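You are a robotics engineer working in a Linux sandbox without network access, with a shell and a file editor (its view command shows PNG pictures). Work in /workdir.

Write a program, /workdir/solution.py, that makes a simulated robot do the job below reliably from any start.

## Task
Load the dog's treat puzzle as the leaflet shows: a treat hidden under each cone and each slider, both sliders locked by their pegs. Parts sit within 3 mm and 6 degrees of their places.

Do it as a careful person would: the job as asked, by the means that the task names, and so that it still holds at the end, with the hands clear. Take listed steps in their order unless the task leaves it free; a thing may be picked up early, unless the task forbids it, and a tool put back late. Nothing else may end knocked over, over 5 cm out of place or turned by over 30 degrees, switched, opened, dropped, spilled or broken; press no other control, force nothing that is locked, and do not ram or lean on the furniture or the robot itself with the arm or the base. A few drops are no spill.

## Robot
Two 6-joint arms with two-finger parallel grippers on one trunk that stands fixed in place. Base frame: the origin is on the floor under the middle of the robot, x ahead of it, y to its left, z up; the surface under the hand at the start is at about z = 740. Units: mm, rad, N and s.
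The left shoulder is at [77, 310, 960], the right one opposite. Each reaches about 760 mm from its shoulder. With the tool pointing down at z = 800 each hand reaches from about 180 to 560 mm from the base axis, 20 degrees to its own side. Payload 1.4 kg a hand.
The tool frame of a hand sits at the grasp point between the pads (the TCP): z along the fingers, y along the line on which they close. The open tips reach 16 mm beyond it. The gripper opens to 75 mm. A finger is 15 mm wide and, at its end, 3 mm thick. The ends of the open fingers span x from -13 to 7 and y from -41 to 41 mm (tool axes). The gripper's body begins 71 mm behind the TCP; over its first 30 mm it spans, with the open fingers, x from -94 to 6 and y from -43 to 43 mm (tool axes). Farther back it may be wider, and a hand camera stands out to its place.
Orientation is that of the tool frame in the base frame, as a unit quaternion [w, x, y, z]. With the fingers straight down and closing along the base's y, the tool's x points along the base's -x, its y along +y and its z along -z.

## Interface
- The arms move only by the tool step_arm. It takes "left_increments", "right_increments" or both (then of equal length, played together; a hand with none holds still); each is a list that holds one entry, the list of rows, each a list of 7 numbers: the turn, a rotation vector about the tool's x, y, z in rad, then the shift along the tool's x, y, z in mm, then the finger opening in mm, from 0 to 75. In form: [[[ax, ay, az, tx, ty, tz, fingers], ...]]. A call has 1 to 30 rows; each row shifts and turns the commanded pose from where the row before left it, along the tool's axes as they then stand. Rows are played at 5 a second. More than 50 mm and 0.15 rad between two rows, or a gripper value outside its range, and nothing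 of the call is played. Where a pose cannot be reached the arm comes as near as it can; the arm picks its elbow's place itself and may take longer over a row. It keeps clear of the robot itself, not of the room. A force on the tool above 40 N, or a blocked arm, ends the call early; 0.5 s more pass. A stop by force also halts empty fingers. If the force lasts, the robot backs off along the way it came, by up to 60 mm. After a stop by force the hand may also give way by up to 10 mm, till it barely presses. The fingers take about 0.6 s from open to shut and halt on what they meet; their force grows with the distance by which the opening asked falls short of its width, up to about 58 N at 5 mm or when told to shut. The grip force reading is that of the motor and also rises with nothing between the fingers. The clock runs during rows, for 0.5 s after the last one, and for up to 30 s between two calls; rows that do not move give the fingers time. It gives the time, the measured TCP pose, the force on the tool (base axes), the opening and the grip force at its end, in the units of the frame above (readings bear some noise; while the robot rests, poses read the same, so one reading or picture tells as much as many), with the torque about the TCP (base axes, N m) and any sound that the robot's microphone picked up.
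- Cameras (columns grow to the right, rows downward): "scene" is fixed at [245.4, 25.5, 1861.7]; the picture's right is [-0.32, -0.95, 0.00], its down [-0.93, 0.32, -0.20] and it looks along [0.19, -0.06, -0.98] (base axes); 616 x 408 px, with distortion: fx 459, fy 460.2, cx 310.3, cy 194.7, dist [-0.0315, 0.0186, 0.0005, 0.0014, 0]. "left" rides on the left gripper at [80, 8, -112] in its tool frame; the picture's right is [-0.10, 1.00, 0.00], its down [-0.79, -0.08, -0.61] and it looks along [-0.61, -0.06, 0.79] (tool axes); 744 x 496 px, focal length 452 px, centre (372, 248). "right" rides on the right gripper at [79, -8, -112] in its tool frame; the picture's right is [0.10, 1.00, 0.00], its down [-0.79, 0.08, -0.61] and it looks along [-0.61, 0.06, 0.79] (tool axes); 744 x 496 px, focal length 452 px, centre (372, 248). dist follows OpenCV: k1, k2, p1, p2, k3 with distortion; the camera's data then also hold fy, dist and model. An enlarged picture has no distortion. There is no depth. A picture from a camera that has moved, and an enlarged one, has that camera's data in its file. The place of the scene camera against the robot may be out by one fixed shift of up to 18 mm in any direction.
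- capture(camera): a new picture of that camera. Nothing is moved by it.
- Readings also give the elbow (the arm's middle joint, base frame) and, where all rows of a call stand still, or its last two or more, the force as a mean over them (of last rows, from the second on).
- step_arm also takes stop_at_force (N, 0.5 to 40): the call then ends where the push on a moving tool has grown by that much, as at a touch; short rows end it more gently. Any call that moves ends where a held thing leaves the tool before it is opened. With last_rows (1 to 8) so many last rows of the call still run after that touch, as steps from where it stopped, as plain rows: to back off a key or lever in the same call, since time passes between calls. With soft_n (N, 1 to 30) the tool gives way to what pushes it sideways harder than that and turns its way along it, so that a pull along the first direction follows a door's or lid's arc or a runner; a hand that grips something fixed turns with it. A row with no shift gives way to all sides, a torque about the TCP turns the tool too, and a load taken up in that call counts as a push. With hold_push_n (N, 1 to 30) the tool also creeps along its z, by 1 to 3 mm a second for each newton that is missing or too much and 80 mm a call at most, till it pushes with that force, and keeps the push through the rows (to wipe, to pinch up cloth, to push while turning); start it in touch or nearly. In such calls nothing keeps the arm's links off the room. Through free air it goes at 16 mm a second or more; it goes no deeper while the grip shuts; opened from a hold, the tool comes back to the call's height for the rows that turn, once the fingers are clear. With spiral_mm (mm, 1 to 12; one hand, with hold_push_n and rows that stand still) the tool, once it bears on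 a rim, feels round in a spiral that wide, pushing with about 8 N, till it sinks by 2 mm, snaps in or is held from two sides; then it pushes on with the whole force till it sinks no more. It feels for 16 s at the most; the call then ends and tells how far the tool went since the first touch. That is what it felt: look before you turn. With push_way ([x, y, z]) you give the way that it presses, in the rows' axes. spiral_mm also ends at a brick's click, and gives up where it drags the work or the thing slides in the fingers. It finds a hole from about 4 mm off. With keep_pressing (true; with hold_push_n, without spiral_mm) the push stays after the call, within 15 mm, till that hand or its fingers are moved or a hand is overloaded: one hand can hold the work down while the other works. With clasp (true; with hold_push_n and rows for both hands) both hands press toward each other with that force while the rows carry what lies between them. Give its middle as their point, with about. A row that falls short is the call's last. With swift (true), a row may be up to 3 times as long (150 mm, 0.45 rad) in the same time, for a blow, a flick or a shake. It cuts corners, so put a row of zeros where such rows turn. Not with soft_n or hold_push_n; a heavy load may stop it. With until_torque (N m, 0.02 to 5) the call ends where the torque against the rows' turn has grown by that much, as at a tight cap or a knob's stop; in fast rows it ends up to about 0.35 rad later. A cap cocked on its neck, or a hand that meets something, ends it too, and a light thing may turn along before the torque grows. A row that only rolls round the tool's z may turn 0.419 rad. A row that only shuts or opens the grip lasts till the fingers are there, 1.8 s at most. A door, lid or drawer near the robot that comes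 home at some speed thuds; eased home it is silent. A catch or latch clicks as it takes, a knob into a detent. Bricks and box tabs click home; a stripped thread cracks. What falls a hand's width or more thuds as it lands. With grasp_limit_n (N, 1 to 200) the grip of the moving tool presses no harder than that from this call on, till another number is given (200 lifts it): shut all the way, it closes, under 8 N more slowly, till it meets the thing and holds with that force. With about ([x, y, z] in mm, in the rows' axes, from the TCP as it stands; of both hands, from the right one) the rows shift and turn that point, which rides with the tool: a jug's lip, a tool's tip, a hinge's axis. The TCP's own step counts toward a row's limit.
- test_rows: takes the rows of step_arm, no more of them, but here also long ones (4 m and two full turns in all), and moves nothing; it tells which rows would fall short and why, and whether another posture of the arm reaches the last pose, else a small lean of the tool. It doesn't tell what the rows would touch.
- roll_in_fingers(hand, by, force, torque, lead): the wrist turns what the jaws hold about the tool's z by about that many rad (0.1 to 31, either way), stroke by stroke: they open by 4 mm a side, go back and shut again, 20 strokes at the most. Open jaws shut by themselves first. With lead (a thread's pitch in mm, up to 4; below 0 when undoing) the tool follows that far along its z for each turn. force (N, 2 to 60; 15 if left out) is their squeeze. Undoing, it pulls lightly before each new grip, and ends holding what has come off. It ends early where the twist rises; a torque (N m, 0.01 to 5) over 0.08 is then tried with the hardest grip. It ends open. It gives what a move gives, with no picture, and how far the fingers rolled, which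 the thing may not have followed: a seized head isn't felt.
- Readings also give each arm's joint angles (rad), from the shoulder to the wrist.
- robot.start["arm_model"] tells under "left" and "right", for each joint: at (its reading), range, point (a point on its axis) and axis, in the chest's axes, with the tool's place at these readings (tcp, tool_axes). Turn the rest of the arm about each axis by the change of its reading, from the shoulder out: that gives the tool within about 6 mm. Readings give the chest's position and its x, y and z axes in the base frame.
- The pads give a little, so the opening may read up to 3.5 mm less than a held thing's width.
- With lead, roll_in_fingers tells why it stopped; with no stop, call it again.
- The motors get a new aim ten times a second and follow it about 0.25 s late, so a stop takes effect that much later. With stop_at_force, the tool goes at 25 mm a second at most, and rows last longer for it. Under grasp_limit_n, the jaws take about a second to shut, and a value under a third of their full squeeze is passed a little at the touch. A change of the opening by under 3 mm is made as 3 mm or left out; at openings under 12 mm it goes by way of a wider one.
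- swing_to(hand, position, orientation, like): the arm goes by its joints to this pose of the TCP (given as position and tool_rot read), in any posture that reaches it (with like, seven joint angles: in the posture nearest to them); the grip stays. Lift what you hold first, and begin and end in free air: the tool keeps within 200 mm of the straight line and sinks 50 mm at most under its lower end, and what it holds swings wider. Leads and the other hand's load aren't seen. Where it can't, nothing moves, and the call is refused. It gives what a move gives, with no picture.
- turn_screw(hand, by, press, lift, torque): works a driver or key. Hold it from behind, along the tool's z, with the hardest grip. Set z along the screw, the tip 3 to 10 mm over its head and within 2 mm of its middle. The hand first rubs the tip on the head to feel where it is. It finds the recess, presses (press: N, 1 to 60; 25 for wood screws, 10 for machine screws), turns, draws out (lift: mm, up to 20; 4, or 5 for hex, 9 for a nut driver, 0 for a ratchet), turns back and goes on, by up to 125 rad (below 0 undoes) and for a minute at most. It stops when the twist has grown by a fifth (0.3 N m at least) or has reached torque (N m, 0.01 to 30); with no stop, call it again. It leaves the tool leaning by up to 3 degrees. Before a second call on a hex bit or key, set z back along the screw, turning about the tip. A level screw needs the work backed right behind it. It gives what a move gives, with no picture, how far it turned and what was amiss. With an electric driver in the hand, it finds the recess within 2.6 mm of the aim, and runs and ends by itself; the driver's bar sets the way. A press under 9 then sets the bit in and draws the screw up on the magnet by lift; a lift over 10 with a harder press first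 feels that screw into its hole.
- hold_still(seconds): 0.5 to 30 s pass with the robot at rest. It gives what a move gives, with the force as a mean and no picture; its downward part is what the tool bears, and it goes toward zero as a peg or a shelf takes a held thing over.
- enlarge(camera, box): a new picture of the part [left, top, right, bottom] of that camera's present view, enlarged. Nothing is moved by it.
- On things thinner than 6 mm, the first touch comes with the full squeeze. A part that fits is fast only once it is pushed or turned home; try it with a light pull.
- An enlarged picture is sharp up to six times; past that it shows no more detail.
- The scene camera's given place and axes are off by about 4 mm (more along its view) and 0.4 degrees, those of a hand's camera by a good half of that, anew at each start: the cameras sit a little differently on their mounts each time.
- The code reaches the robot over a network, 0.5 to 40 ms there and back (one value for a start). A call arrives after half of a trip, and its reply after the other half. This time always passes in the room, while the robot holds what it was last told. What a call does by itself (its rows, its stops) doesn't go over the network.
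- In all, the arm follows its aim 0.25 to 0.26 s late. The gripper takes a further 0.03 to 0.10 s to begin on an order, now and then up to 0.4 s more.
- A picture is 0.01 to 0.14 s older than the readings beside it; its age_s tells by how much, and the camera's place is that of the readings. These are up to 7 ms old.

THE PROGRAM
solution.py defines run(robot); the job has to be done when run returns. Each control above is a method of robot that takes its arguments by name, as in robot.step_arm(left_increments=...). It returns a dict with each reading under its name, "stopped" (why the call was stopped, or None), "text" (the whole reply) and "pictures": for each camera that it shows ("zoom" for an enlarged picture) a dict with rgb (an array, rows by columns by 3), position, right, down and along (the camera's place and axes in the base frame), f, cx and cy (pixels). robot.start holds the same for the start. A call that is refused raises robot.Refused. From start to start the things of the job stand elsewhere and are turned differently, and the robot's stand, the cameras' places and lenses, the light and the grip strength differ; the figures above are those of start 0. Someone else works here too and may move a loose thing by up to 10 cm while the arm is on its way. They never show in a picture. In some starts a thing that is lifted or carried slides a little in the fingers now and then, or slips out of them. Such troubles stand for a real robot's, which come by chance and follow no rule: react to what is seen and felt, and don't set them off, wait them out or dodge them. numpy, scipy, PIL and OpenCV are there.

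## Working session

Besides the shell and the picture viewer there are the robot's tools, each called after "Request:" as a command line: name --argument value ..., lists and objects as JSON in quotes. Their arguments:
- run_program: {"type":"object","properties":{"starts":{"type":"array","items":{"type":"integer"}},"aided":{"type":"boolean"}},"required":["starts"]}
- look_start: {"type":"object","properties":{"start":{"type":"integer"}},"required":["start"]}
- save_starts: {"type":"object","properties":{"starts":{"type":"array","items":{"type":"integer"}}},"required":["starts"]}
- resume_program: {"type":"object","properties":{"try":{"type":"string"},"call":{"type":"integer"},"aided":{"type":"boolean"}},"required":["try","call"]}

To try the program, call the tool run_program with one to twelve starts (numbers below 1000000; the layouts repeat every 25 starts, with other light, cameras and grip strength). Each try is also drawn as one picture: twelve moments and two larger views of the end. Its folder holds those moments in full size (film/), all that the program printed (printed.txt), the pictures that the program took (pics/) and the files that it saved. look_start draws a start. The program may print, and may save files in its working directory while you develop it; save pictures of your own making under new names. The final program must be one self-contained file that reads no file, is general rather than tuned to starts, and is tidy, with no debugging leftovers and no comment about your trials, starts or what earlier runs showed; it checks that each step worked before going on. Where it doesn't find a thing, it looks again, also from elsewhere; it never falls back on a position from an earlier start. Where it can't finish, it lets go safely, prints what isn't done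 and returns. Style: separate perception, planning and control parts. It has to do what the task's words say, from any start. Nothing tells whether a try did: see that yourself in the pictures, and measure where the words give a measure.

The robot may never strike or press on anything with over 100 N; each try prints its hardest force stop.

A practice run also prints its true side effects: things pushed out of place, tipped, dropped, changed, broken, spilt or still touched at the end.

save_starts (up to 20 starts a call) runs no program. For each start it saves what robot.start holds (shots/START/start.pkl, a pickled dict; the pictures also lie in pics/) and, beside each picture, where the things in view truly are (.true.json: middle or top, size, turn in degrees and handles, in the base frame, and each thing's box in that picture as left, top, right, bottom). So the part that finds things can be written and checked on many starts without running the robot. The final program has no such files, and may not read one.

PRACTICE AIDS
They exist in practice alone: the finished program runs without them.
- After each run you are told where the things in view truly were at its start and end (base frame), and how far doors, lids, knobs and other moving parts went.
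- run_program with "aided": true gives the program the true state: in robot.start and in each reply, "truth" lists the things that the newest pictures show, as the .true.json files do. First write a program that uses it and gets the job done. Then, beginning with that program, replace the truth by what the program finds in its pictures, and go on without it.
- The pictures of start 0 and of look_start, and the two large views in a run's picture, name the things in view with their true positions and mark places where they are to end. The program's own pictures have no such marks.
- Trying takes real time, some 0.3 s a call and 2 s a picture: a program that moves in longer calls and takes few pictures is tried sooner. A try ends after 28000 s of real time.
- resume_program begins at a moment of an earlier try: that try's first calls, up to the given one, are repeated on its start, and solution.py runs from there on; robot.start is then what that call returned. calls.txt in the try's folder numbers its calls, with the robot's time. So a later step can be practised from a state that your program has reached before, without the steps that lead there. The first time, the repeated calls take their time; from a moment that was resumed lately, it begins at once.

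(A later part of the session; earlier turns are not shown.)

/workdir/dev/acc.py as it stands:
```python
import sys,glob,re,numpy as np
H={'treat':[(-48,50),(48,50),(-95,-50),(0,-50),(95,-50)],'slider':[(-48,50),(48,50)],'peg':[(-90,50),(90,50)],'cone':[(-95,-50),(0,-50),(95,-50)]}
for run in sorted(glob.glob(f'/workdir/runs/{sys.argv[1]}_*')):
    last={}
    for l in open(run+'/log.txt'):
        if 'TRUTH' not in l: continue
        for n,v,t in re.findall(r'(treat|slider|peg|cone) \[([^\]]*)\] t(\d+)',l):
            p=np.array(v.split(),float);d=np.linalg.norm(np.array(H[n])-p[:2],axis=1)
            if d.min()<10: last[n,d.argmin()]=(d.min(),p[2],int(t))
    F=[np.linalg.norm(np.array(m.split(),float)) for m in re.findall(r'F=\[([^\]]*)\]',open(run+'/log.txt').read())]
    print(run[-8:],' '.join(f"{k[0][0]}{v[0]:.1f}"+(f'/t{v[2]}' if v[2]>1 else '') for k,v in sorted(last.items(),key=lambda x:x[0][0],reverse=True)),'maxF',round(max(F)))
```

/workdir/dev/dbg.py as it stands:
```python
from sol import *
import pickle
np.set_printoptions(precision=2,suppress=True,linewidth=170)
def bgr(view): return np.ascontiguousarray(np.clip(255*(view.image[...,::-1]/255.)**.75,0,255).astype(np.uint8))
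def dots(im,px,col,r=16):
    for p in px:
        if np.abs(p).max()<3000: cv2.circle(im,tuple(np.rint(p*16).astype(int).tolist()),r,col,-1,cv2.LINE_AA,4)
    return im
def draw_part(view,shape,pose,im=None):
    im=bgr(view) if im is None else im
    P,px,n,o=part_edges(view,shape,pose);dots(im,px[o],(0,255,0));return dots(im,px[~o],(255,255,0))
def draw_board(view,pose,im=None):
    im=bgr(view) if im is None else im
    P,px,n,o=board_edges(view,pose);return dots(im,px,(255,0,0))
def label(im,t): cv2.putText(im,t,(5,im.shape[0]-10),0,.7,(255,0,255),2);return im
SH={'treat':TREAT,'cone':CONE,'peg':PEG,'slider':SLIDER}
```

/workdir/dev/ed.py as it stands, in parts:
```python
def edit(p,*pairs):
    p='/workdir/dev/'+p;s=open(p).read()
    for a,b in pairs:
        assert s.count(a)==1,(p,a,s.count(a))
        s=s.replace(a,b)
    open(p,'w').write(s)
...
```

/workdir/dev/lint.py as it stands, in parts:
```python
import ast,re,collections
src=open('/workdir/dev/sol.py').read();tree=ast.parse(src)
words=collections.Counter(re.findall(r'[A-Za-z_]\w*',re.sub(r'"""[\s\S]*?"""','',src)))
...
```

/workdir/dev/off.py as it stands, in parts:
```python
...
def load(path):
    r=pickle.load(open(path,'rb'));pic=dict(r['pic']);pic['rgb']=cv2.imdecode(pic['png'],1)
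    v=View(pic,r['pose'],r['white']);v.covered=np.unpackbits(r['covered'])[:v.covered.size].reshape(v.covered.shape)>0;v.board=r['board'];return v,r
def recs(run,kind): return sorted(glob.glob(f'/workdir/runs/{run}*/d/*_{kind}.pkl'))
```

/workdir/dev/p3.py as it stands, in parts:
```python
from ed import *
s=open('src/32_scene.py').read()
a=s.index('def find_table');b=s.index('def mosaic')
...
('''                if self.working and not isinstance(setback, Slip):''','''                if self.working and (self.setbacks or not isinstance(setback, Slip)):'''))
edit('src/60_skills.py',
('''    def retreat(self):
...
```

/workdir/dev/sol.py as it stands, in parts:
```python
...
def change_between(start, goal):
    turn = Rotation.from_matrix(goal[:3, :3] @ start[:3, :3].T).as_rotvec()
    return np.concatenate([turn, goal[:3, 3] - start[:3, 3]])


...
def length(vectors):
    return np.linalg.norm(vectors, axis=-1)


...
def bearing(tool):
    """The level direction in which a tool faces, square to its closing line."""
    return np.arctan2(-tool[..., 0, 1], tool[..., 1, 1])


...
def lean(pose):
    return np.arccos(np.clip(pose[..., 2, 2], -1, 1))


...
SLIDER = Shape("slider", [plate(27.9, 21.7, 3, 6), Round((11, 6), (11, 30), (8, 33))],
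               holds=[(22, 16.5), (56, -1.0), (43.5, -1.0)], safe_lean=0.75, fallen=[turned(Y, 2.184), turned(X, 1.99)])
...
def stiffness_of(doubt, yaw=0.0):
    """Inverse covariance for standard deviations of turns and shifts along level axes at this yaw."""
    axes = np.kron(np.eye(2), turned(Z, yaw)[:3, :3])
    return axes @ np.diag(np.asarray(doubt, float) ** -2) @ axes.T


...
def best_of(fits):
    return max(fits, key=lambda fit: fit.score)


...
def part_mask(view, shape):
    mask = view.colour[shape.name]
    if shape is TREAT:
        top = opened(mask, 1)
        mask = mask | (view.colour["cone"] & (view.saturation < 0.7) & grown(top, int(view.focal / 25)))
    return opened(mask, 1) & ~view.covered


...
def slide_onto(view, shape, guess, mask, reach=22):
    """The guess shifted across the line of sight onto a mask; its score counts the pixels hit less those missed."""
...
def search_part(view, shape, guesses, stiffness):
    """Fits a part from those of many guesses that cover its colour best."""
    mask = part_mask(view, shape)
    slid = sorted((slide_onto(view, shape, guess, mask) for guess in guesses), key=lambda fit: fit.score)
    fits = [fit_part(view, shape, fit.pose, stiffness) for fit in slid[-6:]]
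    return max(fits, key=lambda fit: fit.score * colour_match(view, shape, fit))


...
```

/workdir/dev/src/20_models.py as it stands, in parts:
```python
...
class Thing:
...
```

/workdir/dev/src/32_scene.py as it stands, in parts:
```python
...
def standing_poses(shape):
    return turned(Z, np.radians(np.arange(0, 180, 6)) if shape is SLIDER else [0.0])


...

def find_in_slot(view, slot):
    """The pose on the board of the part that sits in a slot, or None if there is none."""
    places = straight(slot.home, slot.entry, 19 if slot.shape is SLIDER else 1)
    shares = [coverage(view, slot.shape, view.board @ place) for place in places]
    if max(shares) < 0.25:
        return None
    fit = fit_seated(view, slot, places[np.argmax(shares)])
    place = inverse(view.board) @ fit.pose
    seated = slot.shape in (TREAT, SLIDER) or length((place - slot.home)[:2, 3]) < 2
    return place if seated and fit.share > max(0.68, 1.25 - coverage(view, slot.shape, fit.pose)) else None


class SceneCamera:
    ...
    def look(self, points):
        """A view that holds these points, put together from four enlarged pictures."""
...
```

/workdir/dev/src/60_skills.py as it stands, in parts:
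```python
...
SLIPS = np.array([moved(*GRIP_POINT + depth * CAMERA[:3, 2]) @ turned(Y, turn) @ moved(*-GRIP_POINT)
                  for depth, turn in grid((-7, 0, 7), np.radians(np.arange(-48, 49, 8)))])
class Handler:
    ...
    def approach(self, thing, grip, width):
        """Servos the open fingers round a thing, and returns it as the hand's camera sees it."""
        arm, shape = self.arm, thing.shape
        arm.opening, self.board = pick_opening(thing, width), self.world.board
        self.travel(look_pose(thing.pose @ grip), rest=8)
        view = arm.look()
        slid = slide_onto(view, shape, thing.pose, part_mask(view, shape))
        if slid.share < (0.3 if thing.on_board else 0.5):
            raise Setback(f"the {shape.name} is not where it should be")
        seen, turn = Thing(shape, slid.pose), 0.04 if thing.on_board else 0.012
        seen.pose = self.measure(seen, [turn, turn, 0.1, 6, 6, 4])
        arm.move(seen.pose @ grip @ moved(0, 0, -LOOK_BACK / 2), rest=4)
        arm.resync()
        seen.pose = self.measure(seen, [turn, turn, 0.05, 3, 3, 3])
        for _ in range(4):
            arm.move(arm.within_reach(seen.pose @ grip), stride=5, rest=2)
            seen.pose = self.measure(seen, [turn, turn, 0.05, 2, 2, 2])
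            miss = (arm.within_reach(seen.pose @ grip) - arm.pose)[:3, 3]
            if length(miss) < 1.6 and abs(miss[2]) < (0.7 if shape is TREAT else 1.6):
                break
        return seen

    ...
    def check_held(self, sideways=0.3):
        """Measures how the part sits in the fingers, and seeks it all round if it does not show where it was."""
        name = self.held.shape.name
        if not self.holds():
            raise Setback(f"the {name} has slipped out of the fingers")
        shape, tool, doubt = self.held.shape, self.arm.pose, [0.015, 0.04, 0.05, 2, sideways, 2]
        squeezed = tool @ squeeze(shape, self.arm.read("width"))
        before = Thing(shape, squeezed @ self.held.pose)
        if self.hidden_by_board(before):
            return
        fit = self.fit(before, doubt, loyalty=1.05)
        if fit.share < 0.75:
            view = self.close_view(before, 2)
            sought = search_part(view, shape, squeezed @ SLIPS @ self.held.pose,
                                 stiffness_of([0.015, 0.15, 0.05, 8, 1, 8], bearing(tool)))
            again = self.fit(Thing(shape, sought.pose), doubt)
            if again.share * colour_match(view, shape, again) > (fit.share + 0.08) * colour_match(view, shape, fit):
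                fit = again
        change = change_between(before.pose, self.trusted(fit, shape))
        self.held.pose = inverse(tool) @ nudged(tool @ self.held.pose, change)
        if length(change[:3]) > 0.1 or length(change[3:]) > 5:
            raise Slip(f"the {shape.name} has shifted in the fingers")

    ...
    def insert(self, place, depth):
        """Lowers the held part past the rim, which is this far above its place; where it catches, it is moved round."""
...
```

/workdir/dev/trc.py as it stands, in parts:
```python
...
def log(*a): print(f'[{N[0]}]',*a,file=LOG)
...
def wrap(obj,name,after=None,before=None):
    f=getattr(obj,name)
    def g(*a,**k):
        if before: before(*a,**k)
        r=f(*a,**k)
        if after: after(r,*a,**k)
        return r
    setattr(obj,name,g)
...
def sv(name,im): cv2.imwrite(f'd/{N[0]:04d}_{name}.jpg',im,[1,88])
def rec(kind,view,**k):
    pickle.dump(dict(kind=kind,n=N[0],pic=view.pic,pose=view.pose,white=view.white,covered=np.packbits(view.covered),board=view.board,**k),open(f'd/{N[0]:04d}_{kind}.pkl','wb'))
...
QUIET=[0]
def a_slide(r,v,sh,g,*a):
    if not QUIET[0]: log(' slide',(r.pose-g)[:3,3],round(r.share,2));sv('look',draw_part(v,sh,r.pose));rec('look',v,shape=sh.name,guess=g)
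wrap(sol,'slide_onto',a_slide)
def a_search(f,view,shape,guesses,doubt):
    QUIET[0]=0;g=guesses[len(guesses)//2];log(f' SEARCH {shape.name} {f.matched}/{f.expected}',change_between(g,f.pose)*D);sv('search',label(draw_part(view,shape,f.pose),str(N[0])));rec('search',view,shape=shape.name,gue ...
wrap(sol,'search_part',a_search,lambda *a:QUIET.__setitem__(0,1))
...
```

```bash
cd /workdir/dev; cat > /tmp/e1.py <<'EOF'
import sys; sys.path.insert(0,'/workdir/dev')
from ed import edit
edit('src/32_scene.py',
("np.radians(np.arange(0, 180, 6)) if shape is SLIDER else [0.0])\n",
 "np.radians(np.arange(-90, 90, 6)) if shape is SLIDER else [0.0])\n"),
("def find_in_slot(view, slot):",
 '''def find_near(view, thing):
    """Where a thing shows near its supposed pose; a slider is taken as turned if that fits clearly better."""
    onto = partial(slide_onto, view, thing.shape, mask=part_mask(view, thing.shape))
    kept, best = onto(thing.pose), best_of(map(onto, thing.pose @ standing_poses(thing.shape)))
    return best if best.score > 1.06 * kept.score else kept


def find_in_slot(view, slot):'''))
edit('src/60_skills.py',
("""        view = arm.look()
        slid = slide_onto(view, shape, thing.pose, part_mask(view, shape))
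        if slid.share < (0.3 if thing.on_board else 0.5):
""","""        slid = find_near(arm.look(), thing)
        if slid.share < (0.3 if thing.on_board else 0.5) or length(change_between(thing.pose, slid.pose)[:3]) > 0.35:
"""),
("""            sought = search_part(view, shape, squeezed @ SLIPS @ self.held.pose,
                                 stiffness_of([0.015, 0.15, 0.05, 8, 1, 8], bearing(tool)))
""","""            guesses = squeezed @ np.concatenate([SLIPS @ self.held.pose, self.held.pose @ standing_poses(shape)])
            sought = search_part(view, shape, guesses, stiffness_of([0.015, 0.15, 0.05, 8, 1, 8], bearing(tool)))
"""))
edit('trc.py',
("""def a_slide(r,v,sh,g,*a):
    if not QUIET[0]: log(' slide',(r.pose-g)[:3,3],round(r.share,2));sv('look',draw_part(v,sh,r.pose));rec('look',v,shape=sh.name,guess=g)
wrap(sol,'slide_onto',a_slide)
""","""def a_slide(r,v,t):
    log(' slide',change_between(t.pose,r.pose)*D,round(r.share,2));sv('look',draw_part(v,t.shape,r.pose));rec('look',v,shape=t.shape.name,guess=t.pose)
wrap(sol,'find_near',a_slide)
"""),
("g=guesses[len(guesses)//2]","g=guesses[19]"))
EOF
python3 /tmp/e1.py && python3 build.py e2 && python3 lint.py; cat off.py; cat e2.py; sed -n 280,325p src/40_planning.py
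```

```text
used once: ['run']
unused in edges {'_eye'}
2489 lines; over 120: 0 max 120
from dbg import *
import glob,os,time,sol
def load(path):
    r=pickle.load(open(path,'rb'));pic=dict(r['pic']);pic['rgb']=cv2.imdecode(pic['png'],1)
    v=View(pic,r['pose'],r['white']);v.covered=np.unpackbits(r['covered'])[:v.covered.size].reshape(v.covered.shape)>0;v.board=r['board'];return v,r
def recs(run,kind): return sorted(glob.glob(f'/workdir/runs/{run}*/d/*_{kind}.pkl'))
from trc import *
def run(robot):
    sol.run(Proxy(robot))
        costs = np.array([[min(options[thing, slot].cost, 100) for slot in slots] for thing in things])
        best = cheapest(options[things[i], slots[j]] for i, j in zip(*linear_sum_assignment(costs)))
        if best is None:
            raise Setback(f"the place of a {shape.name} is out of reach")
        return best

    def last_resort(self, shape, things):
        """For parts that no usual grip gets at: a transfer that retrieves one, draws it in or moves a neighbour."""
        transfers = (self.retrieval(thing, self.free_spots(3, thing))
                     or FarPlanner(self.world, self.calibration).drawing_in(thing) for thing in things)
        clearings = (self.retrieval(other, [spot for spot in self.free_spots(8)
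                                            if length(spot[:3, 3] - thing.middle) > ELBOW_ROOM][:3])
                     for thing in things for other in self.world.neighbours(thing))
        transfer = next(filter(None, itertools.chain(transfers, clearings)), None)
        if transfer is None:
            raise Setback(f"no {shape.name} is within reach" if things else f"no loose {shape.name} is to be seen")
        return transfer

    def retrieval(self, thing, spots):
        """A transfer that stands a fallen or outlying part up at one of these spots, or else lays it there; or None.

        If no square grip will do, the fingers close askew and so turn the part between them.
        """
        for skews in ((0,), (-0.2, 0.2), (-0.4, 0.4)):
            best = cheapest(way for skew, hold in itertools.product(skews, thing.shape.holds)
                            for way in self._retrievals(thing, spots, skew, *hold))
            if best:
                return best
        return self.tipping(thing, spots) if thing.shape is TREAT else None

    def tipping(self, thing, spots):
        """A transfer that takes a treat that stands on edge by its faces and lets it fall flat at a spot; or None."""
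        turn, flip, short = grid(AZIMUTHS, (-np.pi / 2, np.pi / 2), (3, 5, 7)).T
        grips = TREAT.middle @ turned(Z, turn) @ turned(X, flip) @ moved(0, 0, -TIP - short)
        return cheapest(cheapest_grip(thing, grips, TREAT.height, hand,
                                      self.pick_costs(hand, thing, grips, TREAT.height) + short / 5, spot=spot)
                        for hand in SIDE for spot in spots[:1])

    def _retrievals(self, thing, spots, skew, width, tip_height):
        shape, grips = thing.shape, all_grips(thing.shape, width, tip_height)
        skewed = grips @ turned(Z, skew) @ moved(0, 0, -11 * abs(skew))
        room = shape.distance(apply(skewed, finger_points(pick_opening(thing, width), range(0, 72, 4)))).min(-1)
        picks = {hand: self.pick_costs(hand, thing, skewed, width) + np.where(room > 1, width != shape.width, np.inf)
                 for hand in SIDE}
        if not np.isfinite(list(picks.values())).any():
            return
```

```bash
cd /workdir/dev; cat > /tmp/t1.py <<'EOF'
import sys; sys.path.insert(0,'/workdir/dev')
from off import *
n=0;t0=time.time()
for run in ('04','05'):
  for p in recs(run,'look'):
    r=pickle.load(open(p,'rb'))
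    if r['shape']!='slider': continue
    v,r=load(p);f=find_near(v,Thing(SLIDER,r['guess']));n+=1
    c=change_between(r['guess'],f.pose)
    if length(c[:3])>0.01: print(p[14:],np.degrees(length(c[:3])).round(),round(f.share,2),'lean',np.degrees(lean(r['guess'])).round())
print(n,time.time()-t0)
EOF
python3 /tmp/t1.py
```

```text
043_start100/d/0343_look.pkl 72.0 0.12 lean 0.0
043_start107/d/0259_look.pkl 72.0 0.59 lean 0.0
050_start110/d/0286_look.pkl 18.0 0.96 lean 0.0
050_start250/d/0352_look.pkl 12.0 0.94 lean 0.0
052_start110/d/0527_look.pkl 18.0 0.97 lean 0.0
052_start250/d/0298_look.pkl 12.0 0.96 lean 0.0
059_start38/d/0275_look.pkl 36.0 0.83 lean 0.0
059_start38/d/0304_look.pkl 48.0 0.99 lean 0.0
143 16.235233783721924
```

Request:
run_program --starts '[47,46,38,62,63,64,65,66,67,68,70,71]'

```text
start 47: the program ran to its end; ended at 1139 s after 747 calls; force stops 0; side effects: none; picture: runs/064_start47/film.png
truly, at the start (base frame, mm): puzzle board middle [469.0, -55.0, 756.0], turned -178.0 degrees; round dog treat middle [375.0, 163.0, 746.0], turned 105.0 degrees; round dog treat middle [545.0, 251.0, 746.0], turned 81.0 degrees; round dog treat middle [452.0, 286.0, 746.0], turned -5.0 degrees; round dog treat middle [360.0, -219.0, 746.0], turned -17.0 degrees; round dog treat middle [362.0, -275.0, 746.0], turned 169.0 degrees; puzzle cone middle [505.0, 121.0, 764.0], turned -111.0 degrees; puzzle cone middle [549.0, 357.0, 764.0], turned -111.0 degrees; puzzle cone middle [465.0, -290.0, 764.0], turned -148.0 degrees; puzzle slider middle [606.0, 104.0, 756.0], turned 32.0 degrees; locking peg middle [607.0, 196.0, 765.0], turned -168.0 degrees; puzzle slider middle [606.0, -273.0, 756.0], turned -91.0 degrees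; locking peg middle [517.0, -217.0, 765.0], turned -13.0 degrees
truly, at the end (base frame, mm): puzzle board middle [469.0, -55.0, 756.0], turned -178.0 degrees; puzzle cone middle [467.0, -5.0, 786.0], turned -68.0 degrees; puzzle cone middle [563.0, -2.0, 786.0], turned -139.0 degrees; puzzle cone middle [371.0, -8.0, 786.0], turned 104.0 degrees; puzzle slider middle [423.0, -107.0, 778.0], turned 2.0 degrees; locking peg middle [380.0, -108.0, 773.0], turned -166.0 degrees; puzzle slider middle [518.0, -104.0, 778.0], turned -178.0 degrees; locking peg middle [560.0, -102.0, 773.0], turned -52.0 degrees
Looking again: no treat is within reach.
Looking again: no treat is within reach.
Looking again: no treat is within reach.
Looking again: no treat is within reach.
Looking again: no treat is within reach.
The puzzle is loaded.

start 46: the program ran to its end; ended at 936 s after 656 calls; force stops 0; side effects: none; picture: runs/064_start46/film.png
truly, at the start (base frame, mm): puzzle board middle [433.0, -73.0, 756.0], turned 11.0 degrees; round dog treat middle [480.0, 178.0, 746.0], turned 107.0 degrees; round dog treat middle [362.0, 227.0, 746.0], turned 45.0 degrees; round dog treat middle [374.0, 344.0, 746.0], turned 42.0 degrees; round dog treat middle [410.0, -312.0, 746.0], turned 29.0 degrees; round dog treat middle [298.0, -337.0, 746.0], turned -105.0 degrees; puzzle cone middle [454.0, 112.0, 764.0], turned -77.0 degrees; puzzle cone middle [446.0, 277.0, 764.0], turned -152.0 degrees; puzzle cone middle [673.0, -445.0, 764.0], turned 143.0 degrees; puzzle slider middle [642.0, 156.0, 756.0], turned 12.0 degrees; locking peg middle [552.0, 205.0, 765.0], turned 93.0 degrees; puzzle slider middle [606.0, -289.0, 756.0], turned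 -75.0 degrees; locking peg middle [513.0, -286.0, 765.0], turned -119.0 degrees
truly, at the end (base frame, mm): puzzle board middle [433.0, -73.0, 756.0], turned 11.0 degrees; round dog treat middle [535.0, -102.0, 754.0], turned -25.0 degrees; puzzle cone middle [349.0, -140.0, 786.0], turned -138.0 degrees; puzzle cone middle [443.0, -121.0, 786.0], turned 109.0 degrees; puzzle cone middle [536.0, -105.0, 786.0], turned -168.0 degrees; puzzle slider middle [471.0, -15.0, 778.0], turned 12.0 degrees; locking peg middle [335.0, -41.0, 773.0], turned 113.0 degrees; puzzle slider middle [377.0, -32.0, 778.0], turned 11.0 degrees; locking peg middle [511.0, -7.0, 773.0], turned -68.0 degrees
Looking again: the cone has shifted in the fingers.
The puzzle is loaded.

start 38: the program ran to its end; ended at 978 s after 633 calls; force stops 0; side effects: none; picture: runs/064_start38/film.png
truly, at the start (base frame, mm): puzzle board middle [425.0, -189.0, 756.0], turned -176.0 degrees; round dog treat middle [371.0, 18.0, 746.0], turned -103.0 degrees; round dog treat middle [432.0, -29.0, 746.0], turned -23.0 degrees; round dog treat middle [366.0, 179.0, 746.0], turned 31.0 degrees; round dog treat middle [343.0, -361.0, 746.0], turned 4.0 degrees; round dog treat middle [367.0, -459.0, 746.0], turned 76.0 degrees; puzzle cone middle [491.0, 37.0, 764.0], turned -112.0 degrees; puzzle cone middle [510.0, 132.0, 764.0], turned -85.0 degrees; puzzle cone middle [477.0, -460.0, 764.0], turned 155.0 degrees; puzzle slider middle [609.0, 0.0, 756.0], turned 117.0 degrees; locking peg middle [611.0, 88.0, 765.0], turned 69.0 degrees; puzzle slider middle [593.0, -539.0, 756.0], turned -79.0 degrees; locking peg middle [578.0, -384.0, 765.0], turned -176.0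 degrees; flower block middle [365.0, 815.0, 749.0], turned -90.0 degrees
truly, at the end (base frame, mm): puzzle board middle [425.0, -189.0, 756.0], turned -176.0 degrees; puzzle cone middle [517.0, -132.0, 786.0], turned -78.0 degrees; puzzle cone middle [326.0, -146.0, 786.0], turned -51.0 degrees; puzzle cone middle [422.0, -139.0, 786.0], turned -113.0 degrees; puzzle slider middle [381.0, -242.0, 778.0], turned 4.0 degrees; locking peg middle [339.0, -246.0, 773.0], turned -7.0 degrees; puzzle slider middle [478.0, -235.0, 778.0], turned 3.0 degrees; locking peg middle [519.0, -232.0, 773.0], turned -123.0 degrees
Looking again: the slider is not where it should be.
The puzzle is loaded.

start 62: the program ran to its end; ended at 937 s after 618 calls; force stops 0; side effects: none; picture: runs/064_start62/film.png
truly, at the start (base frame, mm): puzzle board middle [504.0, -181.0, 756.0], turned 162.0 degrees; round dog treat middle [426.0, 129.0, 746.0], turned 75.0 degrees; round dog treat middle [417.0, 202.0, 746.0], turned 32.0 degrees; round dog treat middle [587.0, 305.0, 746.0], turned -118.0 degrees; round dog treat middle [495.0, -380.0, 746.0], turned -135.0 degrees; round dog treat middle [280.0, -322.0, 746.0], turned 164.0 degrees; puzzle cone middle [561.0, 17.0, 764.0], turned -68.0 degrees; puzzle cone middle [495.0, 106.0, 764.0], turned -65.0 degrees; puzzle cone middle [491.0, -488.0, 764.0], turned -69.0 degrees; puzzle slider middle [711.0, 88.0, 756.0], turned -65.0 degrees; locking peg middle [607.0, 122.0, 765.0], turned -25.0 degrees; puzzle slider middle [661.0, -394.0, 756.0], turned -171.0 degrees; locking peg middle [569.0, -428.0, 765.0], turned 6.0 degrees
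truly, at the end (base frame, mm): puzzle board middle [504.0, -181.0, 756.0], turned 162.0 degrees; puzzle cone middle [609.0, -163.0, 786.0], turned -47.0 degrees; puzzle cone middle [429.0, -103.0, 786.0], turned -114.0 degrees; puzzle cone middle [520.0, -134.0, 786.0], turned -47.0 degrees; puzzle slider middle [443.0, -214.0, 778.0], turned 162.0 degrees; locking peg middle [403.0, -201.0, 773.0], turned -51.0 degrees; puzzle slider middle [534.0, -243.0, 778.0], turned 162.0 degrees; locking peg middle [574.0, -257.0, 773.0], turned 1.0 degrees
Looking again: the treat is not where it should be.
Looking again: the right arm's move ended early (stopped in row 7 (right hand): the held thing left the tool; the commanded pose is now the measured one).
The puzzle is loaded.

start 63: the program ran to its end; ended at 1107 s after 757 calls; force stops 0; side effects: none; picture: runs/064_start63/film.png
truly, at the start (base frame, mm): puzzle board middle [425.0, -189.0, 756.0], turned -176.0 degrees; round dog treat middle [371.0, 18.0, 746.0], turned -103.0 degrees; round dog treat middle [432.0, -29.0, 746.0], turned -23.0 degrees; round dog treat middle [366.0, 179.0, 746.0], turned 31.0 degrees; round dog treat middle [343.0, -361.0, 746.0], turned 4.0 degrees; round dog treat middle [367.0, -459.0, 746.0], turned 76.0 degrees; puzzle cone middle [491.0, 37.0, 764.0], turned -112.0 degrees; puzzle cone middle [510.0, 132.0, 764.0], turned -85.0 degrees; puzzle cone middle [477.0, -460.0, 764.0], turned 155.0 degrees; puzzle slider middle [609.0, 0.0, 756.0], turned 117.0 degrees; locking peg middle [611.0, 88.0, 765.0], turned 69.0 degrees; puzzle slider middle [593.0, -539.0, 756.0], turned -79.0 degrees; locking peg middle [578.0, -384.0, 765.0],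 turned -176.0 degrees
truly, at the end (base frame, mm): puzzle board middle [425.0, -189.0, 756.0], turned -176.0 degrees; puzzle cone middle [516.0, -132.0, 786.0], turned -68.0 degrees; puzzle cone middle [326.0, -146.0, 786.0], turned -171.0 degrees; puzzle cone middle [422.0, -138.0, 786.0], turned -171.0 degrees; puzzle slider middle [381.0, -242.0, 778.0], turned -177.0 degrees; locking peg middle [339.0, -245.0, 773.0], turned 23.0 degrees; puzzle slider middle [477.0, -235.0, 778.0], turned 4.0 degrees; locking peg middle [518.0, -232.0, 773.0], turned 157.0 degrees
Looking again: the treat is not where it should be.
The puzzle is loaded.

start 64: the program ran to its end; ended at 1062 s after 713 calls; force stops 0; side effects: none; picture: runs/064_start64/film.png
truly, at the start (base frame, mm): puzzle board middle [455.0, -148.0, 756.0], turned 16.0 degrees; round dog treat middle [367.0, 71.0, 746.0], turned -33.0 degrees; round dog treat middle [451.0, 75.0, 746.0], turned -116.0 degrees; round dog treat middle [481.0, 232.0, 746.0], turned -105.0 degrees; round dog treat middle [395.0, -406.0, 746.0], turned -121.0 degrees; round dog treat middle [475.0, -460.0, 746.0], turned -138.0 degrees; puzzle cone middle [520.0, 50.0, 764.0], turned 172.0 degrees; puzzle cone middle [565.0, 127.0, 764.0], turned -20.0 degrees; puzzle cone middle [696.0, -497.0, 764.0], turned 3.0 degrees; puzzle slider middle [651.0, 49.0, 756.0], turned 81.0 degrees; locking peg middle [733.0, 190.0, 765.0], turned -118.0 degrees; puzzle slider middle [722.0, -376.0, 756.0], turned 29.0 degrees; locking peg middle [447.0, -352.0, 765.0], turned 13.0 degrees
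truly, at the end (base frame, mm): puzzle board middle [455.0, -148.0, 756.0], turned 16.0 degrees; round dog treat middle [469.0, -197.0, 754.0], turned -106.0 degrees; puzzle cone middle [560.0, -172.0, 786.0], turned -173.0 degrees; puzzle cone middle [378.0, -223.0, 786.0], turned -74.0 degrees; puzzle cone middle [470.0, -197.0, 786.0], turned 66.0 degrees; puzzle slider middle [396.0, -113.0, 778.0], turned 16.0 degrees; locking peg middle [529.0, -76.0, 773.0], turned -137.0 degrees; puzzle slider middle [488.0, -87.0, 778.0], turned 17.0 degrees; locking peg middle [355.0, -125.0, 773.0], turned 28.0 degrees
Looking again: the right arm's move ended early (stopped in row 11 (right hand): the held thing left the tool; the commanded pose is now the measured one).
The puzzle is loaded.

start 65: the program ran to its end; ended at 751 s after 560 calls; force stops 0; side effects: none; picture: runs/064_start65/film.png
truly, at the start (base frame, mm): puzzle board middle [505.0, -49.0, 756.0], turned 3.0 degrees; round dog treat middle [365.0, 161.0, 746.0], turned -166.0 degrees; round dog treat middle [410.0, 222.0, 746.0], turned -111.0 degrees; round dog treat middle [312.0, 151.0, 746.0], turned -80.0 degrees; round dog treat middle [461.0, -277.0, 746.0], turned -19.0 degrees; round dog treat middle [539.0, -381.0, 746.0], turned 137.0 degrees; puzzle cone middle [490.0, 160.0, 764.0], turned -55.0 degrees; puzzle cone middle [513.0, 292.0, 764.0], turned 47.0 degrees; puzzle cone middle [608.0, -442.0, 764.0], turned -121.0 degrees; puzzle slider middle [636.0, 162.0, 756.0], turned 6.0 degrees; locking peg middle [649.0, 264.0, 765.0], turned 20.0 degrees; puzzle slider middle [646.0, -228.0, 756.0], turned -62.0 degrees; locking peg middle [561.0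, -260.0, 765.0], turned -3.0 degrees
truly, at the end (base frame, mm): puzzle board middle [505.0, -49.0, 756.0], turned 3.0 degrees; puzzle cone middle [507.0, -99.0, 786.0], turned -92.0 degrees; puzzle cone middle [413.0, -104.0, 786.0], turned -10.0 degrees; puzzle cone middle [603.0, -94.0, 786.0], turned -99.0 degrees; puzzle slider middle [551.0, 2.0, 778.0], turned 3.0 degrees; locking peg middle [594.0, 5.0, 773.0], turned -7.0 degrees; puzzle slider middle [455.0, -2.0, 778.0], turned 2.0 degrees; locking peg middle [413.0, -4.0, 773.0], turned 0.0 degrees
The puzzle is loaded.

start 66: the program ran to its end; ended at 846 s after 624 calls; force stops 0; side effects: none; picture: runs/064_start66/film.png
truly, at the start (base frame, mm): puzzle board middle [533.0, -160.0, 756.0], turned 174.0 degrees; round dog treat middle [307.0, -56.0, 746.0], turned 160.0 degrees; round dog treat middle [376.0, 188.0, 746.0], turned -74.0 degrees; round dog treat middle [590.0, 175.0, 746.0], turned 146.0 degrees; round dog treat middle [328.0, -358.0, 746.0], turned -149.0 degrees; round dog treat middle [389.0, -358.0, 746.0], turned -94.0 degrees; puzzle cone middle [565.0, 17.0, 764.0], turned -152.0 degrees; puzzle cone middle [493.0, 145.0, 764.0], turned 57.0 degrees; puzzle cone middle [440.0, -447.0, 764.0], turned -19.0 degrees; puzzle slider middle [680.0, 15.0, 756.0], turned 155.0 degrees; locking peg middle [669.0, 141.0, 765.0], turned 82.0 degrees; puzzle slider middle [572.0, -339.0, 756.0], turned 23.0 degrees; locking peg middle [481.0, -356.0, 765.0], turned -108.0 degrees
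truly, at the end (base frame, mm): puzzle board middle [533.0, -160.0, 756.0], turned 174.0 degrees; puzzle cone middle [634.0, -120.0, 786.0], turned -149.0 degrees; puzzle cone middle [444.0, -100.0, 786.0], turned 1.0 degrees; puzzle cone middle [539.0, -110.0, 786.0], turned -35.0 degrees; puzzle slider middle [480.0, -205.0, 778.0], turned -6.0 degrees; locking peg middle [438.0, -200.0, 773.0], turned 46.0 degrees; puzzle slider middle [576.0, -215.0, 778.0], turned -8.0 degrees; locking peg middle [618.0, -220.0, 773.0], turned -85.0 degrees
The puzzle is loaded.

start 67: the program ran to its end; ended at 942 s after 695 calls; force stops 0; side effects: none; picture: runs/064_start67/film.png
truly, at the start (base frame, mm): puzzle board middle [498.0, -145.0, 756.0], turned 21.0 degrees; round dog treat middle [265.0, 14.0, 746.0], turned -35.0 degrees; round dog treat middle [368.0, 100.0, 746.0], turned -90.0 degrees; round dog treat middle [301.0, 243.0, 746.0], turned 86.0 degrees; round dog treat middle [460.0, -332.0, 746.0], turned 168.0 degrees; round dog treat middle [347.0, -508.0, 746.0], turned -30.0 degrees; puzzle cone middle [513.0, 57.0, 764.0], turned -113.0 degrees; puzzle cone middle [503.0, 143.0, 764.0], turned -179.0 degrees; puzzle cone middle [535.0, -480.0, 764.0], turned -47.0 degrees; puzzle slider middle [605.0, 56.0, 756.0], turned -162.0 degrees; locking peg middle [584.0, 151.0, 765.0], turned -5.0 degrees; puzzle slider middle [659.0, -398.0, 756.0], turned 23.0 degrees; locking peg middle [498.0, -390.0, 765.0], turned -118.0 degrees
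truly, at the end (base frame, mm): puzzle board middle [498.0, -145.0, 756.0], turned 21.0 degrees; puzzle cone middle [605.0, -158.0, 786.0], turned -142.0 degrees; puzzle cone middle [516.0, -192.0, 786.0], turned -39.0 degrees; puzzle cone middle [428.0, -225.0, 786.0], turned -26.0 degrees; puzzle slider middle [437.0, -116.0, 778.0], turned -159.0 degrees; locking peg middle [397.0, -130.0, 773.0], turned -25.0 degrees; puzzle slider middle [525.0, -81.0, 778.0], turned 21.0 degrees; locking peg middle [565.0, -66.0, 773.0], turned -67.0 degrees
The puzzle is loaded.

start 68: the program ran to its end; ended at 987 s after 729 calls; force stops 0; side effects: none; picture: runs/064_start68/film.png
truly, at the start (base frame, mm): puzzle board middle [499.0, -245.0, 756.0], turned -6.0 degrees; round dog treat middle [393.0, -87.0, 746.0], turned -134.0 degrees; round dog treat middle [263.0, -7.0, 746.0], turned -170.0 degrees; round dog treat middle [483.0, 86.0, 746.0], turned 123.0 degrees; round dog treat middle [495.0, -399.0, 746.0], turned 28.0 degrees; round dog treat middle [456.0, -490.0, 746.0], turned 133.0 degrees; puzzle cone middle [512.0, 27.0, 764.0], turned -90.0 degrees; puzzle cone middle [614.0, 99.0, 764.0], turned -173.0 degrees; puzzle cone middle [526.0, -521.0, 764.0], turned 18.0 degrees; puzzle slider middle [566.0, -55.0, 756.0], turned 37.0 degrees; locking peg middle [510.0, 175.0, 765.0], turned -105.0 degrees; puzzle slider middle [617.0, -442.0, 756.0], turned -105.0 degrees; locking peg middle [554.0, -409.0, 765.0], turned -77.0 degrees; flower block middle [365.0, 765.0, 749.0], turned -90.0 degrees
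truly, at the end (base frame, mm): puzzle board middle [499.0, -245.0, 756.0], turned -6.0 degrees; puzzle cone middle [589.0, -305.0, 786.0], turned -147.0 degrees; puzzle cone middle [399.0, -284.0, 786.0], turned -41.0 degrees; puzzle cone middle [493.0, -295.0, 786.0], turned 32.0 degrees; puzzle slider middle [552.0, -200.0, 778.0], turned -6.0 degrees; locking peg middle [416.0, -185.0, 773.0], turned -71.0 degrees; puzzle slider middle [458.0, -189.0, 778.0], turned 174.0 degrees; locking peg middle [595.0, -204.0, 773.0], turned -44.0 degrees
Looking again: the treat is not where it should be.
The puzzle is loaded.

start 70: the program ran to its end; ended at 1051 s after 795 calls; force stops 0; side effects: none; picture: runs/064_start70/film.png
truly, at the start (base frame, mm): puzzle board middle [517.0, -208.0, 756.0], turned 86.0 degrees; round dog treat middle [330.0, -50.0, 746.0], turned -13.0 degrees; round dog treat middle [506.0, 108.0, 746.0], turned -71.0 degrees; round dog treat middle [344.0, 55.0, 746.0], turned -106.0 degrees; round dog treat middle [343.0, -330.0, 746.0], turned -20.0 degrees; round dog treat middle [357.0, -465.0, 746.0], turned -128.0 degrees; puzzle cone middle [553.0, 18.0, 764.0], turned -137.0 degrees; puzzle cone middle [592.0, 122.0, 764.0], turned 14.0 degrees; puzzle cone middle [477.0, -487.0, 764.0], turned 146.0 degrees; puzzle slider middle [680.0, 69.0, 756.0], turned -179.0 degrees; locking peg middle [535.0, 197.0, 765.0], turned -100.0 degrees; puzzle slider middle [608.0, -474.0, 756.0], turned 7.0 degrees; locking peg middle [475.0, -410.0, 765.0], turned 152.0 degrees; flower block middle [415.0, 765.0, 749.0], turned -90.0 degrees
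truly, at the end (base frame, mm): puzzle board middle [517.0, -208.0, 756.0], turned 86.0 degrees; puzzle cone middle [572.0, -116.0, 786.0], turned 170.0 degrees; puzzle cone middle [567.0, -212.0, 786.0], turned 151.0 degrees; puzzle cone middle [561.0, -306.0, 786.0], turned 123.0 degrees; puzzle slider middle [463.0, -253.0, 778.0], turned 86.0 degrees; locking peg middle [473.0, -116.0, 773.0], turned -153.0 degrees; puzzle slider middle [470.0, -158.0, 778.0], turned 86.0 degrees; locking peg middle [461.0, -295.0, 773.0], turned 179.0 degrees; flower block middle [415.0, 765.0, 749.0], turned -90.0 degrees
The puzzle is loaded.

start 71: the program ran to its end; ended at 844 s after 599 calls; force stops 0; side effects: none; picture: runs/064_start71/film.png
truly, at the start (base frame, mm): puzzle board middle [433.0, -73.0, 756.0], turned 11.0 degrees; round dog treat middle [480.0, 178.0, 746.0], turned 107.0 degrees; round dog treat middle [362.0, 227.0, 746.0], turned 45.0 degrees; round dog treat middle [374.0, 344.0, 746.0], turned 42.0 degrees; round dog treat middle [410.0, -312.0, 746.0], turned 29.0 degrees; round dog treat middle [298.0, -337.0, 746.0], turned -105.0 degrees; puzzle cone middle [454.0, 112.0, 764.0], turned -77.0 degrees; puzzle cone middle [446.0, 277.0, 764.0], turned -152.0 degrees; puzzle cone middle [673.0, -445.0, 764.0], turned 143.0 degrees; puzzle slider middle [642.0, 157.0, 756.0], turned 12.0 degrees; locking peg middle [552.0, 205.0, 765.0], turned 93.0 degrees; puzzle slider middle [607.0, -289.0, 756.0], turned -75.0 degrees; locking peg middle [513.0, -286.0, 765.0], turned -119.0 degrees
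truly, at the end (base frame, mm): puzzle board middle [433.0, -73.0, 756.0], turned 11.0 degrees; round dog treat middle [535.0, -104.0, 754.0], turned -9.0 degrees; puzzle cone middle [350.0, -140.0, 786.0], turned -134.0 degrees; puzzle cone middle [443.0, -122.0, 786.0], turned 109.0 degrees; puzzle cone middle [536.0, -103.0, 786.0], turned -166.0 degrees; puzzle slider middle [471.0, -14.0, 778.0], turned 11.0 degrees; locking peg middle [512.0, -6.0, 773.0], turned 64.0 degrees; puzzle slider middle [375.0, -33.0, 778.0], turned 10.0 degrees; locking peg middle [335.0, -41.0, 773.0], turned -108.0 degrees
The puzzle is loaded.
```

```bash
cd /workdir/dev; python3 acc.py 064; python3 forces.py 064 | tail -20; grep -n -E "SETBACK|SURVEY|TRANSFER|RIGHTING|NO RETR|EXAMINED|LOOK_AROUND" ../runs/064_start47/log.txt | cut -c1-330 | head -60
```

```text
_start38  maxF 6
_start46  maxF 10
_start47  maxF 5
_start62  maxF 6
_start63  maxF 9
_start64  maxF 4
_start65  maxF 5
_start66  maxF 5
_start67  maxF 6
_start68  maxF 7
_start70  maxF 5
_start71  maxF 5
064_start38 maxF 6 motor-leaflet (137, 486) []
064_start46 maxF 10 motor-leaflet (118, 405) []
064_start47 maxF 5 motor-leaflet (72, 400) []
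064_start62 maxF 6 motor-leaflet (153, 259) []
064_start63 maxF 9 motor-leaflet (135, 598) []
064_start64 maxF 4 motor-leaflet (123, 313) []
064_start65 maxF 5 motor-leaflet (169, 262) []
064_start66 maxF 5 motor-leaflet (173, 450) []
064_start67 maxF 6 motor-leaflet (124, 366) []
064_start68 maxF 7 motor-leaflet (135, 390) []
064_start70 maxF 5 motor-leaflet (176, 130) []
064_start71 maxF 5 motor-leaflet (111, 356) []
3:[6] SURVEY board [473.44 -41.27] -178.2 [('t', 366, -262), ('t', 364, -205), ('t', 382, 181), ('t', 461, 306), ('s', 613, -256), ('p', 530, -193), ('c', 468, -276)] placed 
17:[25] SURVEY board [473.45 -41.29] -178.2 [('t', 366, -262), ('t', 364, -205), ('t', 382, 181), ('t', 458, 305), ('s', 611, -259), ('p', 528, -196), ('c', 468, -276)] placed 
18:[29] SURVEY board [473.45 -41.31] -178.2 [('t', 366, -262), ('t', 364, -205), ('t', 380, 180), ('t', 458, 305), ('s', 611, -259), ('p', 530, -193), ('c', 468, -276)] placed 
32:[48] SURVEY board [473.43 -41.29] -178.2 [('t', 366, -262), ('t', 364, -205), ('t', 380, 180), ('t', 458, 305), ('s', 611, -259), ('p', 530, -193), ('c', 468, -276)] placed 
33:[52] SURVEY board [473.44 -41.29] -178.2 [('t', 366, -262), ('t', 364, -205), ('t', 380, 180), ('t', 458, 305), ('s', 611, -259), ('p', 530, -193), ('c', 468, -276)] placed 
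36:[55] LOOK_AROUND left [494. 300. 900.] [('t', 366, -262, 740), ('t', 364, -205, 740), ('t', 380, 180, 740), ('t', 458, 305, 740), ('s', 611, -259, 740), ('p', 530, -193, 740), ('c', 468, -276, 740), ('t', 546, 271, 740), ('s', 601, 129, 740), ('p', 609, 215, 740), ('c', 550, 375, 740), ('c', 505, 144, 740)]
39:[61] SURVEY board [473.44 -41.29] -178.2 [('t', 366, -262), ('t', 364, -205), ('t', 382, 181), ('t', 458, 305), ('s', 611, -259), ('p', 530, -193), ('c', 468, -276), ('t', 546, 271), ('s', 601, 129), ('p', 609, 215), ('c', 550, 375), ('c', 505, 144)] placed 
40:[61] TRANSFER ('left', 'treat', array([458.01, 305.38, 740.  ]), 'tilt', 10, 'treat under cone 3', np.float64(0.18))
79:[96] SURVEY board [473.43 -41.3 ] -178.2 [('t', 366, -262), ('t', 364, -205), ('t', 382, 181), ('s', 611, -259), ('p', 529, -194), ('c', 468, -276), ('t', 546, 271), ('s', 601, 129), ('p', 609, 215), ('c', 550, 375), ('c', 505, 144)] placed t[0.9 2. ]
181:[168] SURVEY board [473.42 -41.32] -178.2 [('t', 366, -262), ('t', 364, -205), ('t', 380, 180), ('s', 611, -259), ('p', 529, -194), ('c', 468, -276), ('t', 546, 271), ('s', 601, 129), ('p', 609, 215), ('c', 550, 375), ('c', 505, 144)] placed t[-0.2 -0.5]
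182:[168] TRANSFER ('right', 'treat', array([ 366.4, -261.7,  740. ]), 'tilt', 5, 'treat under slider 2', np.float64(0.2))
239:[215] SURVEY board [473.43 -41.31] -178.2 [('t', 364, -205), ('t', 380, 180), ('s', 611, -259), ('p', 530, -193), ('c', 468, -276), ('t', 546, 271), ('s', 601, 129), ('p', 609, 215), ('c', 550, 375), ('c', 505, 144)] placed t[-0.2 -0.5] t[-0.3  0. ]
240:[215] TRANSFER ('left', 'treat', array([545.62, 270.62, 740.  ]), 'tilt', 15, 'treat under cone 2', np.float64(0.21))
279:[249] SURVEY board [473.44 -41.29] -178.2 [('t', 364, -205), ('t', 382, 181), ('s', 611, -259), ('p', 529, -194), ('c', 468, -276), ('s', 601, 129), ('p', 609, 215), ('c', 550, 375), ('c', 505, 144)] placed t[-0.2 -0.5] t[-0.3  0. ] t[-0.5 -0.7]
280:[249] TRANSFER ('right', 'treat', array([ 364.46, -205.16,  740.  ]), 'tilt', 15, 'treat under slider 1', np.float64(0.29))
331:[293] SURVEY board [473.42 -41.32] -178.2 [('t', 382, 181), ('s', 611, -259), ('p', 529, -194), ('c', 468, -276), ('s', 601, 129), ('p', 609, 215), ('c', 550, 375), ('c', 505, 144)] placed t[-0.2 -0.5] t[-0.3  0. ] t[-0.5 -0.7] t[ 0.3 -0.6]
332:[293] TRANSFER ('right', 'treat', array([382.34, 181.46, 740.  ]), 'tilt', 30, 'treat under cone 1', np.float64(0.55))
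383:[335] SURVEY board [473.4  -41.33] -178.2 [('s', 611, -259), ('p', 530, -193), ('c', 468, -276), ('s', 601, 129), ('p', 609, 215), ('c', 550, 375), ('c', 505, 144)] placed t[-0.2 -0.5] t[-0.3  0. ] t[-0.5 -0.7] t[ 0.3 -0.6] t[0.1 1.3]
384:[335] TRANSFER ('left', 'slider', array([600.8 , 128.57, 740.  ]), 'tilt', 30, 'slider 2', np.float64(0.24))
454:[392] SURVEY board [473.43 -41.33] -178.2 [('s', 611, -259), ('p', 529, -194), ('c', 468, -276), ('p', 609, 215), ('c', 550, 375), ('c', 505, 144)] placed t[-0.2 -0.5] t[-0.3  0. ] t[-0.5 -0.5] t[ 0.2 -0.6] t[0.1 1.3] s[0. 0.]
455:[392] TRANSFER ('right', 'slider', array([ 611.25, -259.1 ,  740.  ]), 'tilt', 35, 'slider 1', np.float64(0.54))
537:[457] SURVEY board [473.42 -41.33] -178.2 [('p', 529, -194), ('c', 468, -276), ('p', 609, 215), ('c', 550, 375), ('c', 505, 144)] placed t[-0.2 -0.5] t[-0.3  0. ] t[-0.5 -0.5] t[ 0.2 -0.6] t[0.2 1.3] s[0. 0.] s[0.4 0.6]
538:[457] TRANSFER ('left', 'peg', array([608.53, 214.56, 740.  ]), 'tilt', 25, 'peg behind slider 2', np.float64(0.31))
586:[494] SURVEY board [473.39 -41.32] -178.2 [('p', 529, -194), ('c', 468, -276), ('c', 550, 375), ('c', 505, 144)] placed t[-0.3 -0.5] t[-0.3  0. ] t[-0.5 -0.5] t[ 0.2 -0.6] s[-0.7  0.7] s[0.4 0.6] p[-0.1  0.9]
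589:[497] LOOK_AROUND left [494. 300. 900.] [('p', 529, -194, 740), ('c', 468, -276, 740), ('c', 550, 375, 740), ('c', 505, 144, 740)]
591:[499] LOOK_AROUND left [320. 300. 900.] [('p', 529, -194, 740), ('c', 468, -276, 740), ('c', 550, 375, 740), ('c', 505, 144, 740)]
594:[503] LOOK_AROUND right [308.91  55.53 900.  ] [('p', 529, -194, 740), ('c', 468, -276, 740), ('c', 550, 375, 740), ('c', 505, 144, 740)]
597:[506] LOOK_AROUND left [610. 300. 900.] [('p', 529, -194, 740), ('c', 468, -276, 740), ('c', 550, 375, 740), ('c', 505, 144, 740)]
599:[508] LOOK_AROUND left [308.91 -55.53 900.  ] [('p', 529, -194, 740), ('c', 468, -276, 740), ('c', 550, 375, 740), ('c', 505, 144, 740)]
602:[511] LOOK_AROUND right [ 312.55 -361.8   900.  ] [('p', 529, -194, 740), ('c', 468, -276, 740), ('c', 550, 375, 740), ('c', 505, 144, 740)]
605:[514] LOOK_AROUND left [320. 300. 900.] [('p', 529, -194, 740), ('c', 468, -276, 740), ('c', 550, 375, 740), ('c', 505, 144, 740)]
607:[516] LOOK_AROUND left [299.07  90.32 900.  ] [('p', 529, -194, 740), ('c', 468, -276, 740), ('c', 550, 375, 740), ('c', 505, 144, 740), ('t', 581, -1, 740)]
615:[525] SURVEY board [473.39 -41.33] -178.2 [('p', 529, -194), ('c', 468, -276), ('c', 550, 375), ('c', 505, 144), ('t', 581, -1)] placed t[-0.2 -0.4] t[-0.3  0. ] t[-0.5 -0.6] t[ 0.2 -0.6] s[-0.7  0.7] s[0.4 0.6] p[-0.   0.8]
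616:[525] NO RETRIEVAL
617:[525] RIGHTING left width 26 cone [504.69 143.78 764.  ] lean 0.0 grip tilt 15 world tilt 15 to [360. 150. 740.] lean 0.0 0.0
618:[525] TRANSFER ('left', 'cone', array([504.69, 143.78, 740.  ]), 'tilt', 15, None, np.float64(0.0))
649:[551] SURVEY board [473.38 -41.3 ] -178.2 [('p', 529, -194), ('c', 468, -276), ('c', 363, 147), ('c', 550, 375), ('t', 581, -1)] placed t[-0.3 -0.5] t[-0.3  0. ] t[-0.5 -0.6] t[ 0.2 -0.6] s[-0.7  0.7] s[0.4 0.6] p[-0.1  1. ]
650:[551] NO RETRIEVAL
651:[551] SETBACK no treat is within reach
658:[559] SURVEY board [473.39 -41.3 ] -178.2 [('p', 529, -194), ('c', 468, -276), ('c', 363, 147), ('c', 550, 375), ('t', 581, -1)] placed t[-0.3 -0.4] t[-0.3  0. ] t[-0.5 -0.6] t[ 0.2 -0.6] s[-0.7  0.8] s[0.4 0.6] p[-0.2  0.9]
659:[559] NO RETRIEVAL
660:[559] SETBACK no treat is within reach
667:[567] SURVEY board [473.39 -41.31] -178.2 [('p', 530, -193), ('c', 468, -276), ('c', 363, 147), ('c', 550, 375), ('t', 581, -1)] placed t[-0.2 -0.5] t[-0.3  0. ] t[-0.5 -0.5] t[ 0.2 -0.6] s[-0.7  0.8] s[0.4 0.6] p[-0.1  0.8]
668:[567] NO RETRIEVAL
669:[567] SETBACK no treat is within reach
676:[577] SURVEY board [473.4  -41.32] -178.2 [('p', 529, -194), ('c', 468, -276), ('c', 363, 147), ('c', 550, 375), ('t', 581, -1)] placed t[-0.2 -0.5] t[-0.3  0. ] t[-0.5 -0.5] t[ 0.2 -0.6] s[-0.5  0.7] s[0.4 0.6] p[-0.2  0.3]
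677:[577] NO RETRIEVAL
678:[577] SETBACK no treat is within reach
688:[588] SURVEY board [473.38 -41.31] -178.2 [('p', 529, -194), ('c', 468, -276), ('c', 363, 147), ('c', 550, 375), ('t', 581, -1)] placed t[-0.1 -0.5] t[-0.3  0. ] t[-0.7 -0.6] t[ 0.2 -0.6] s[-0.8  0.6] s[0.4 0.6] p[-0.1  0.4]
689:[588] NO RETRIEVAL
690:[588] SETBACK no treat is within reach
699:[597] SURVEY board [473.39 -41.31] -178.2 [('p', 530, -193), ('c', 468, -276), ('c', 363, 147), ('c', 550, 375)] placed t[-0.3 -0.4] t[-0.3  0. ] t[-0.7 -0.6] t[ 0.2 -0.6] s[-0.8  0.6] s[0.4 0.5] p[-0.1  1. ] t[0.  1.2]
700:[597] TRANSFER ('right', 'peg', array([ 530.32, -192.71,  740.  ]), 'tilt', 25, 'peg behind slider 1', np.float64(0.61))
749:[635] SURVEY board [473.39 -41.36] -178.3 [('c', 468, -276), ('c', 363, 147), ('c', 550, 375)] placed t[-0.3 -0.4] t[-0.3  0. ] t[-0.7 -0.4] t[ 0.2 -0.6] s[-0.8  0.6] s[0.4 0.5] p[-0.1  1. ] t[0.1 1.3] p[-0.  -0.6]
750:[635] TRANSFER ('right', 'cone', array([ 468.34, -275.96,  740.  ]), 'tilt', 15, 'cone 3', np.float64(0.07))
796:[670] SURVEY board [473.32 -41.34] -178.2 [('c', 363, 147), ('c', 550, 375)] placed t[-0.3 -0.4] t[-0.3  0. ] t[-0.6 -0.5] t[ 0.2 -0.6] s[-0.8  0.6] s[0.4 0.5] p[-0.   0.4] t[0.4 1.4] p[-0.  -0.6] c[0.7 0.2]
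797:[670] TRANSFER ('right', 'cone', array([363.39, 146.73, 740.  ]), 'tilt', 20, 'cone 2', np.float64(0.08))
842:[705] SURVEY board [473.31 -41.39] -178.2 [('c', 550, 375)] placed t[-0.3 -0.4] t[-0.3  0. ] t[-0.6 -0.5] t[ 0.2 -0.6] s[-0.8  0.6] s[0.4 0.5] p[-0.   0.4] t[0.3 1.3] p[ 0.3 -0.9] c[0.7 0.2] c[-0.1  0.3]
843:[705] TRANSFER ('left', 'cone', array([550.09, 375.22, 740.  ]), 'tilt', 35, 'cone 1', np.float64(0.26))
895:[746] SURVEY board [473.32 -41.41] -178.2 [] placed t[-0.3 -0.4] t[-0.3  0. ] t[-0.6 -0.5] t[ 0.2 -0.6] s[-0.8  0.6] s[0.4 0.5] p[-0.   0.4] t[0.3 1.3] p[ 0.3 -0.9] c[0.7 0.2] c[-0.1  0.3] c[-0.5  0.2]
```

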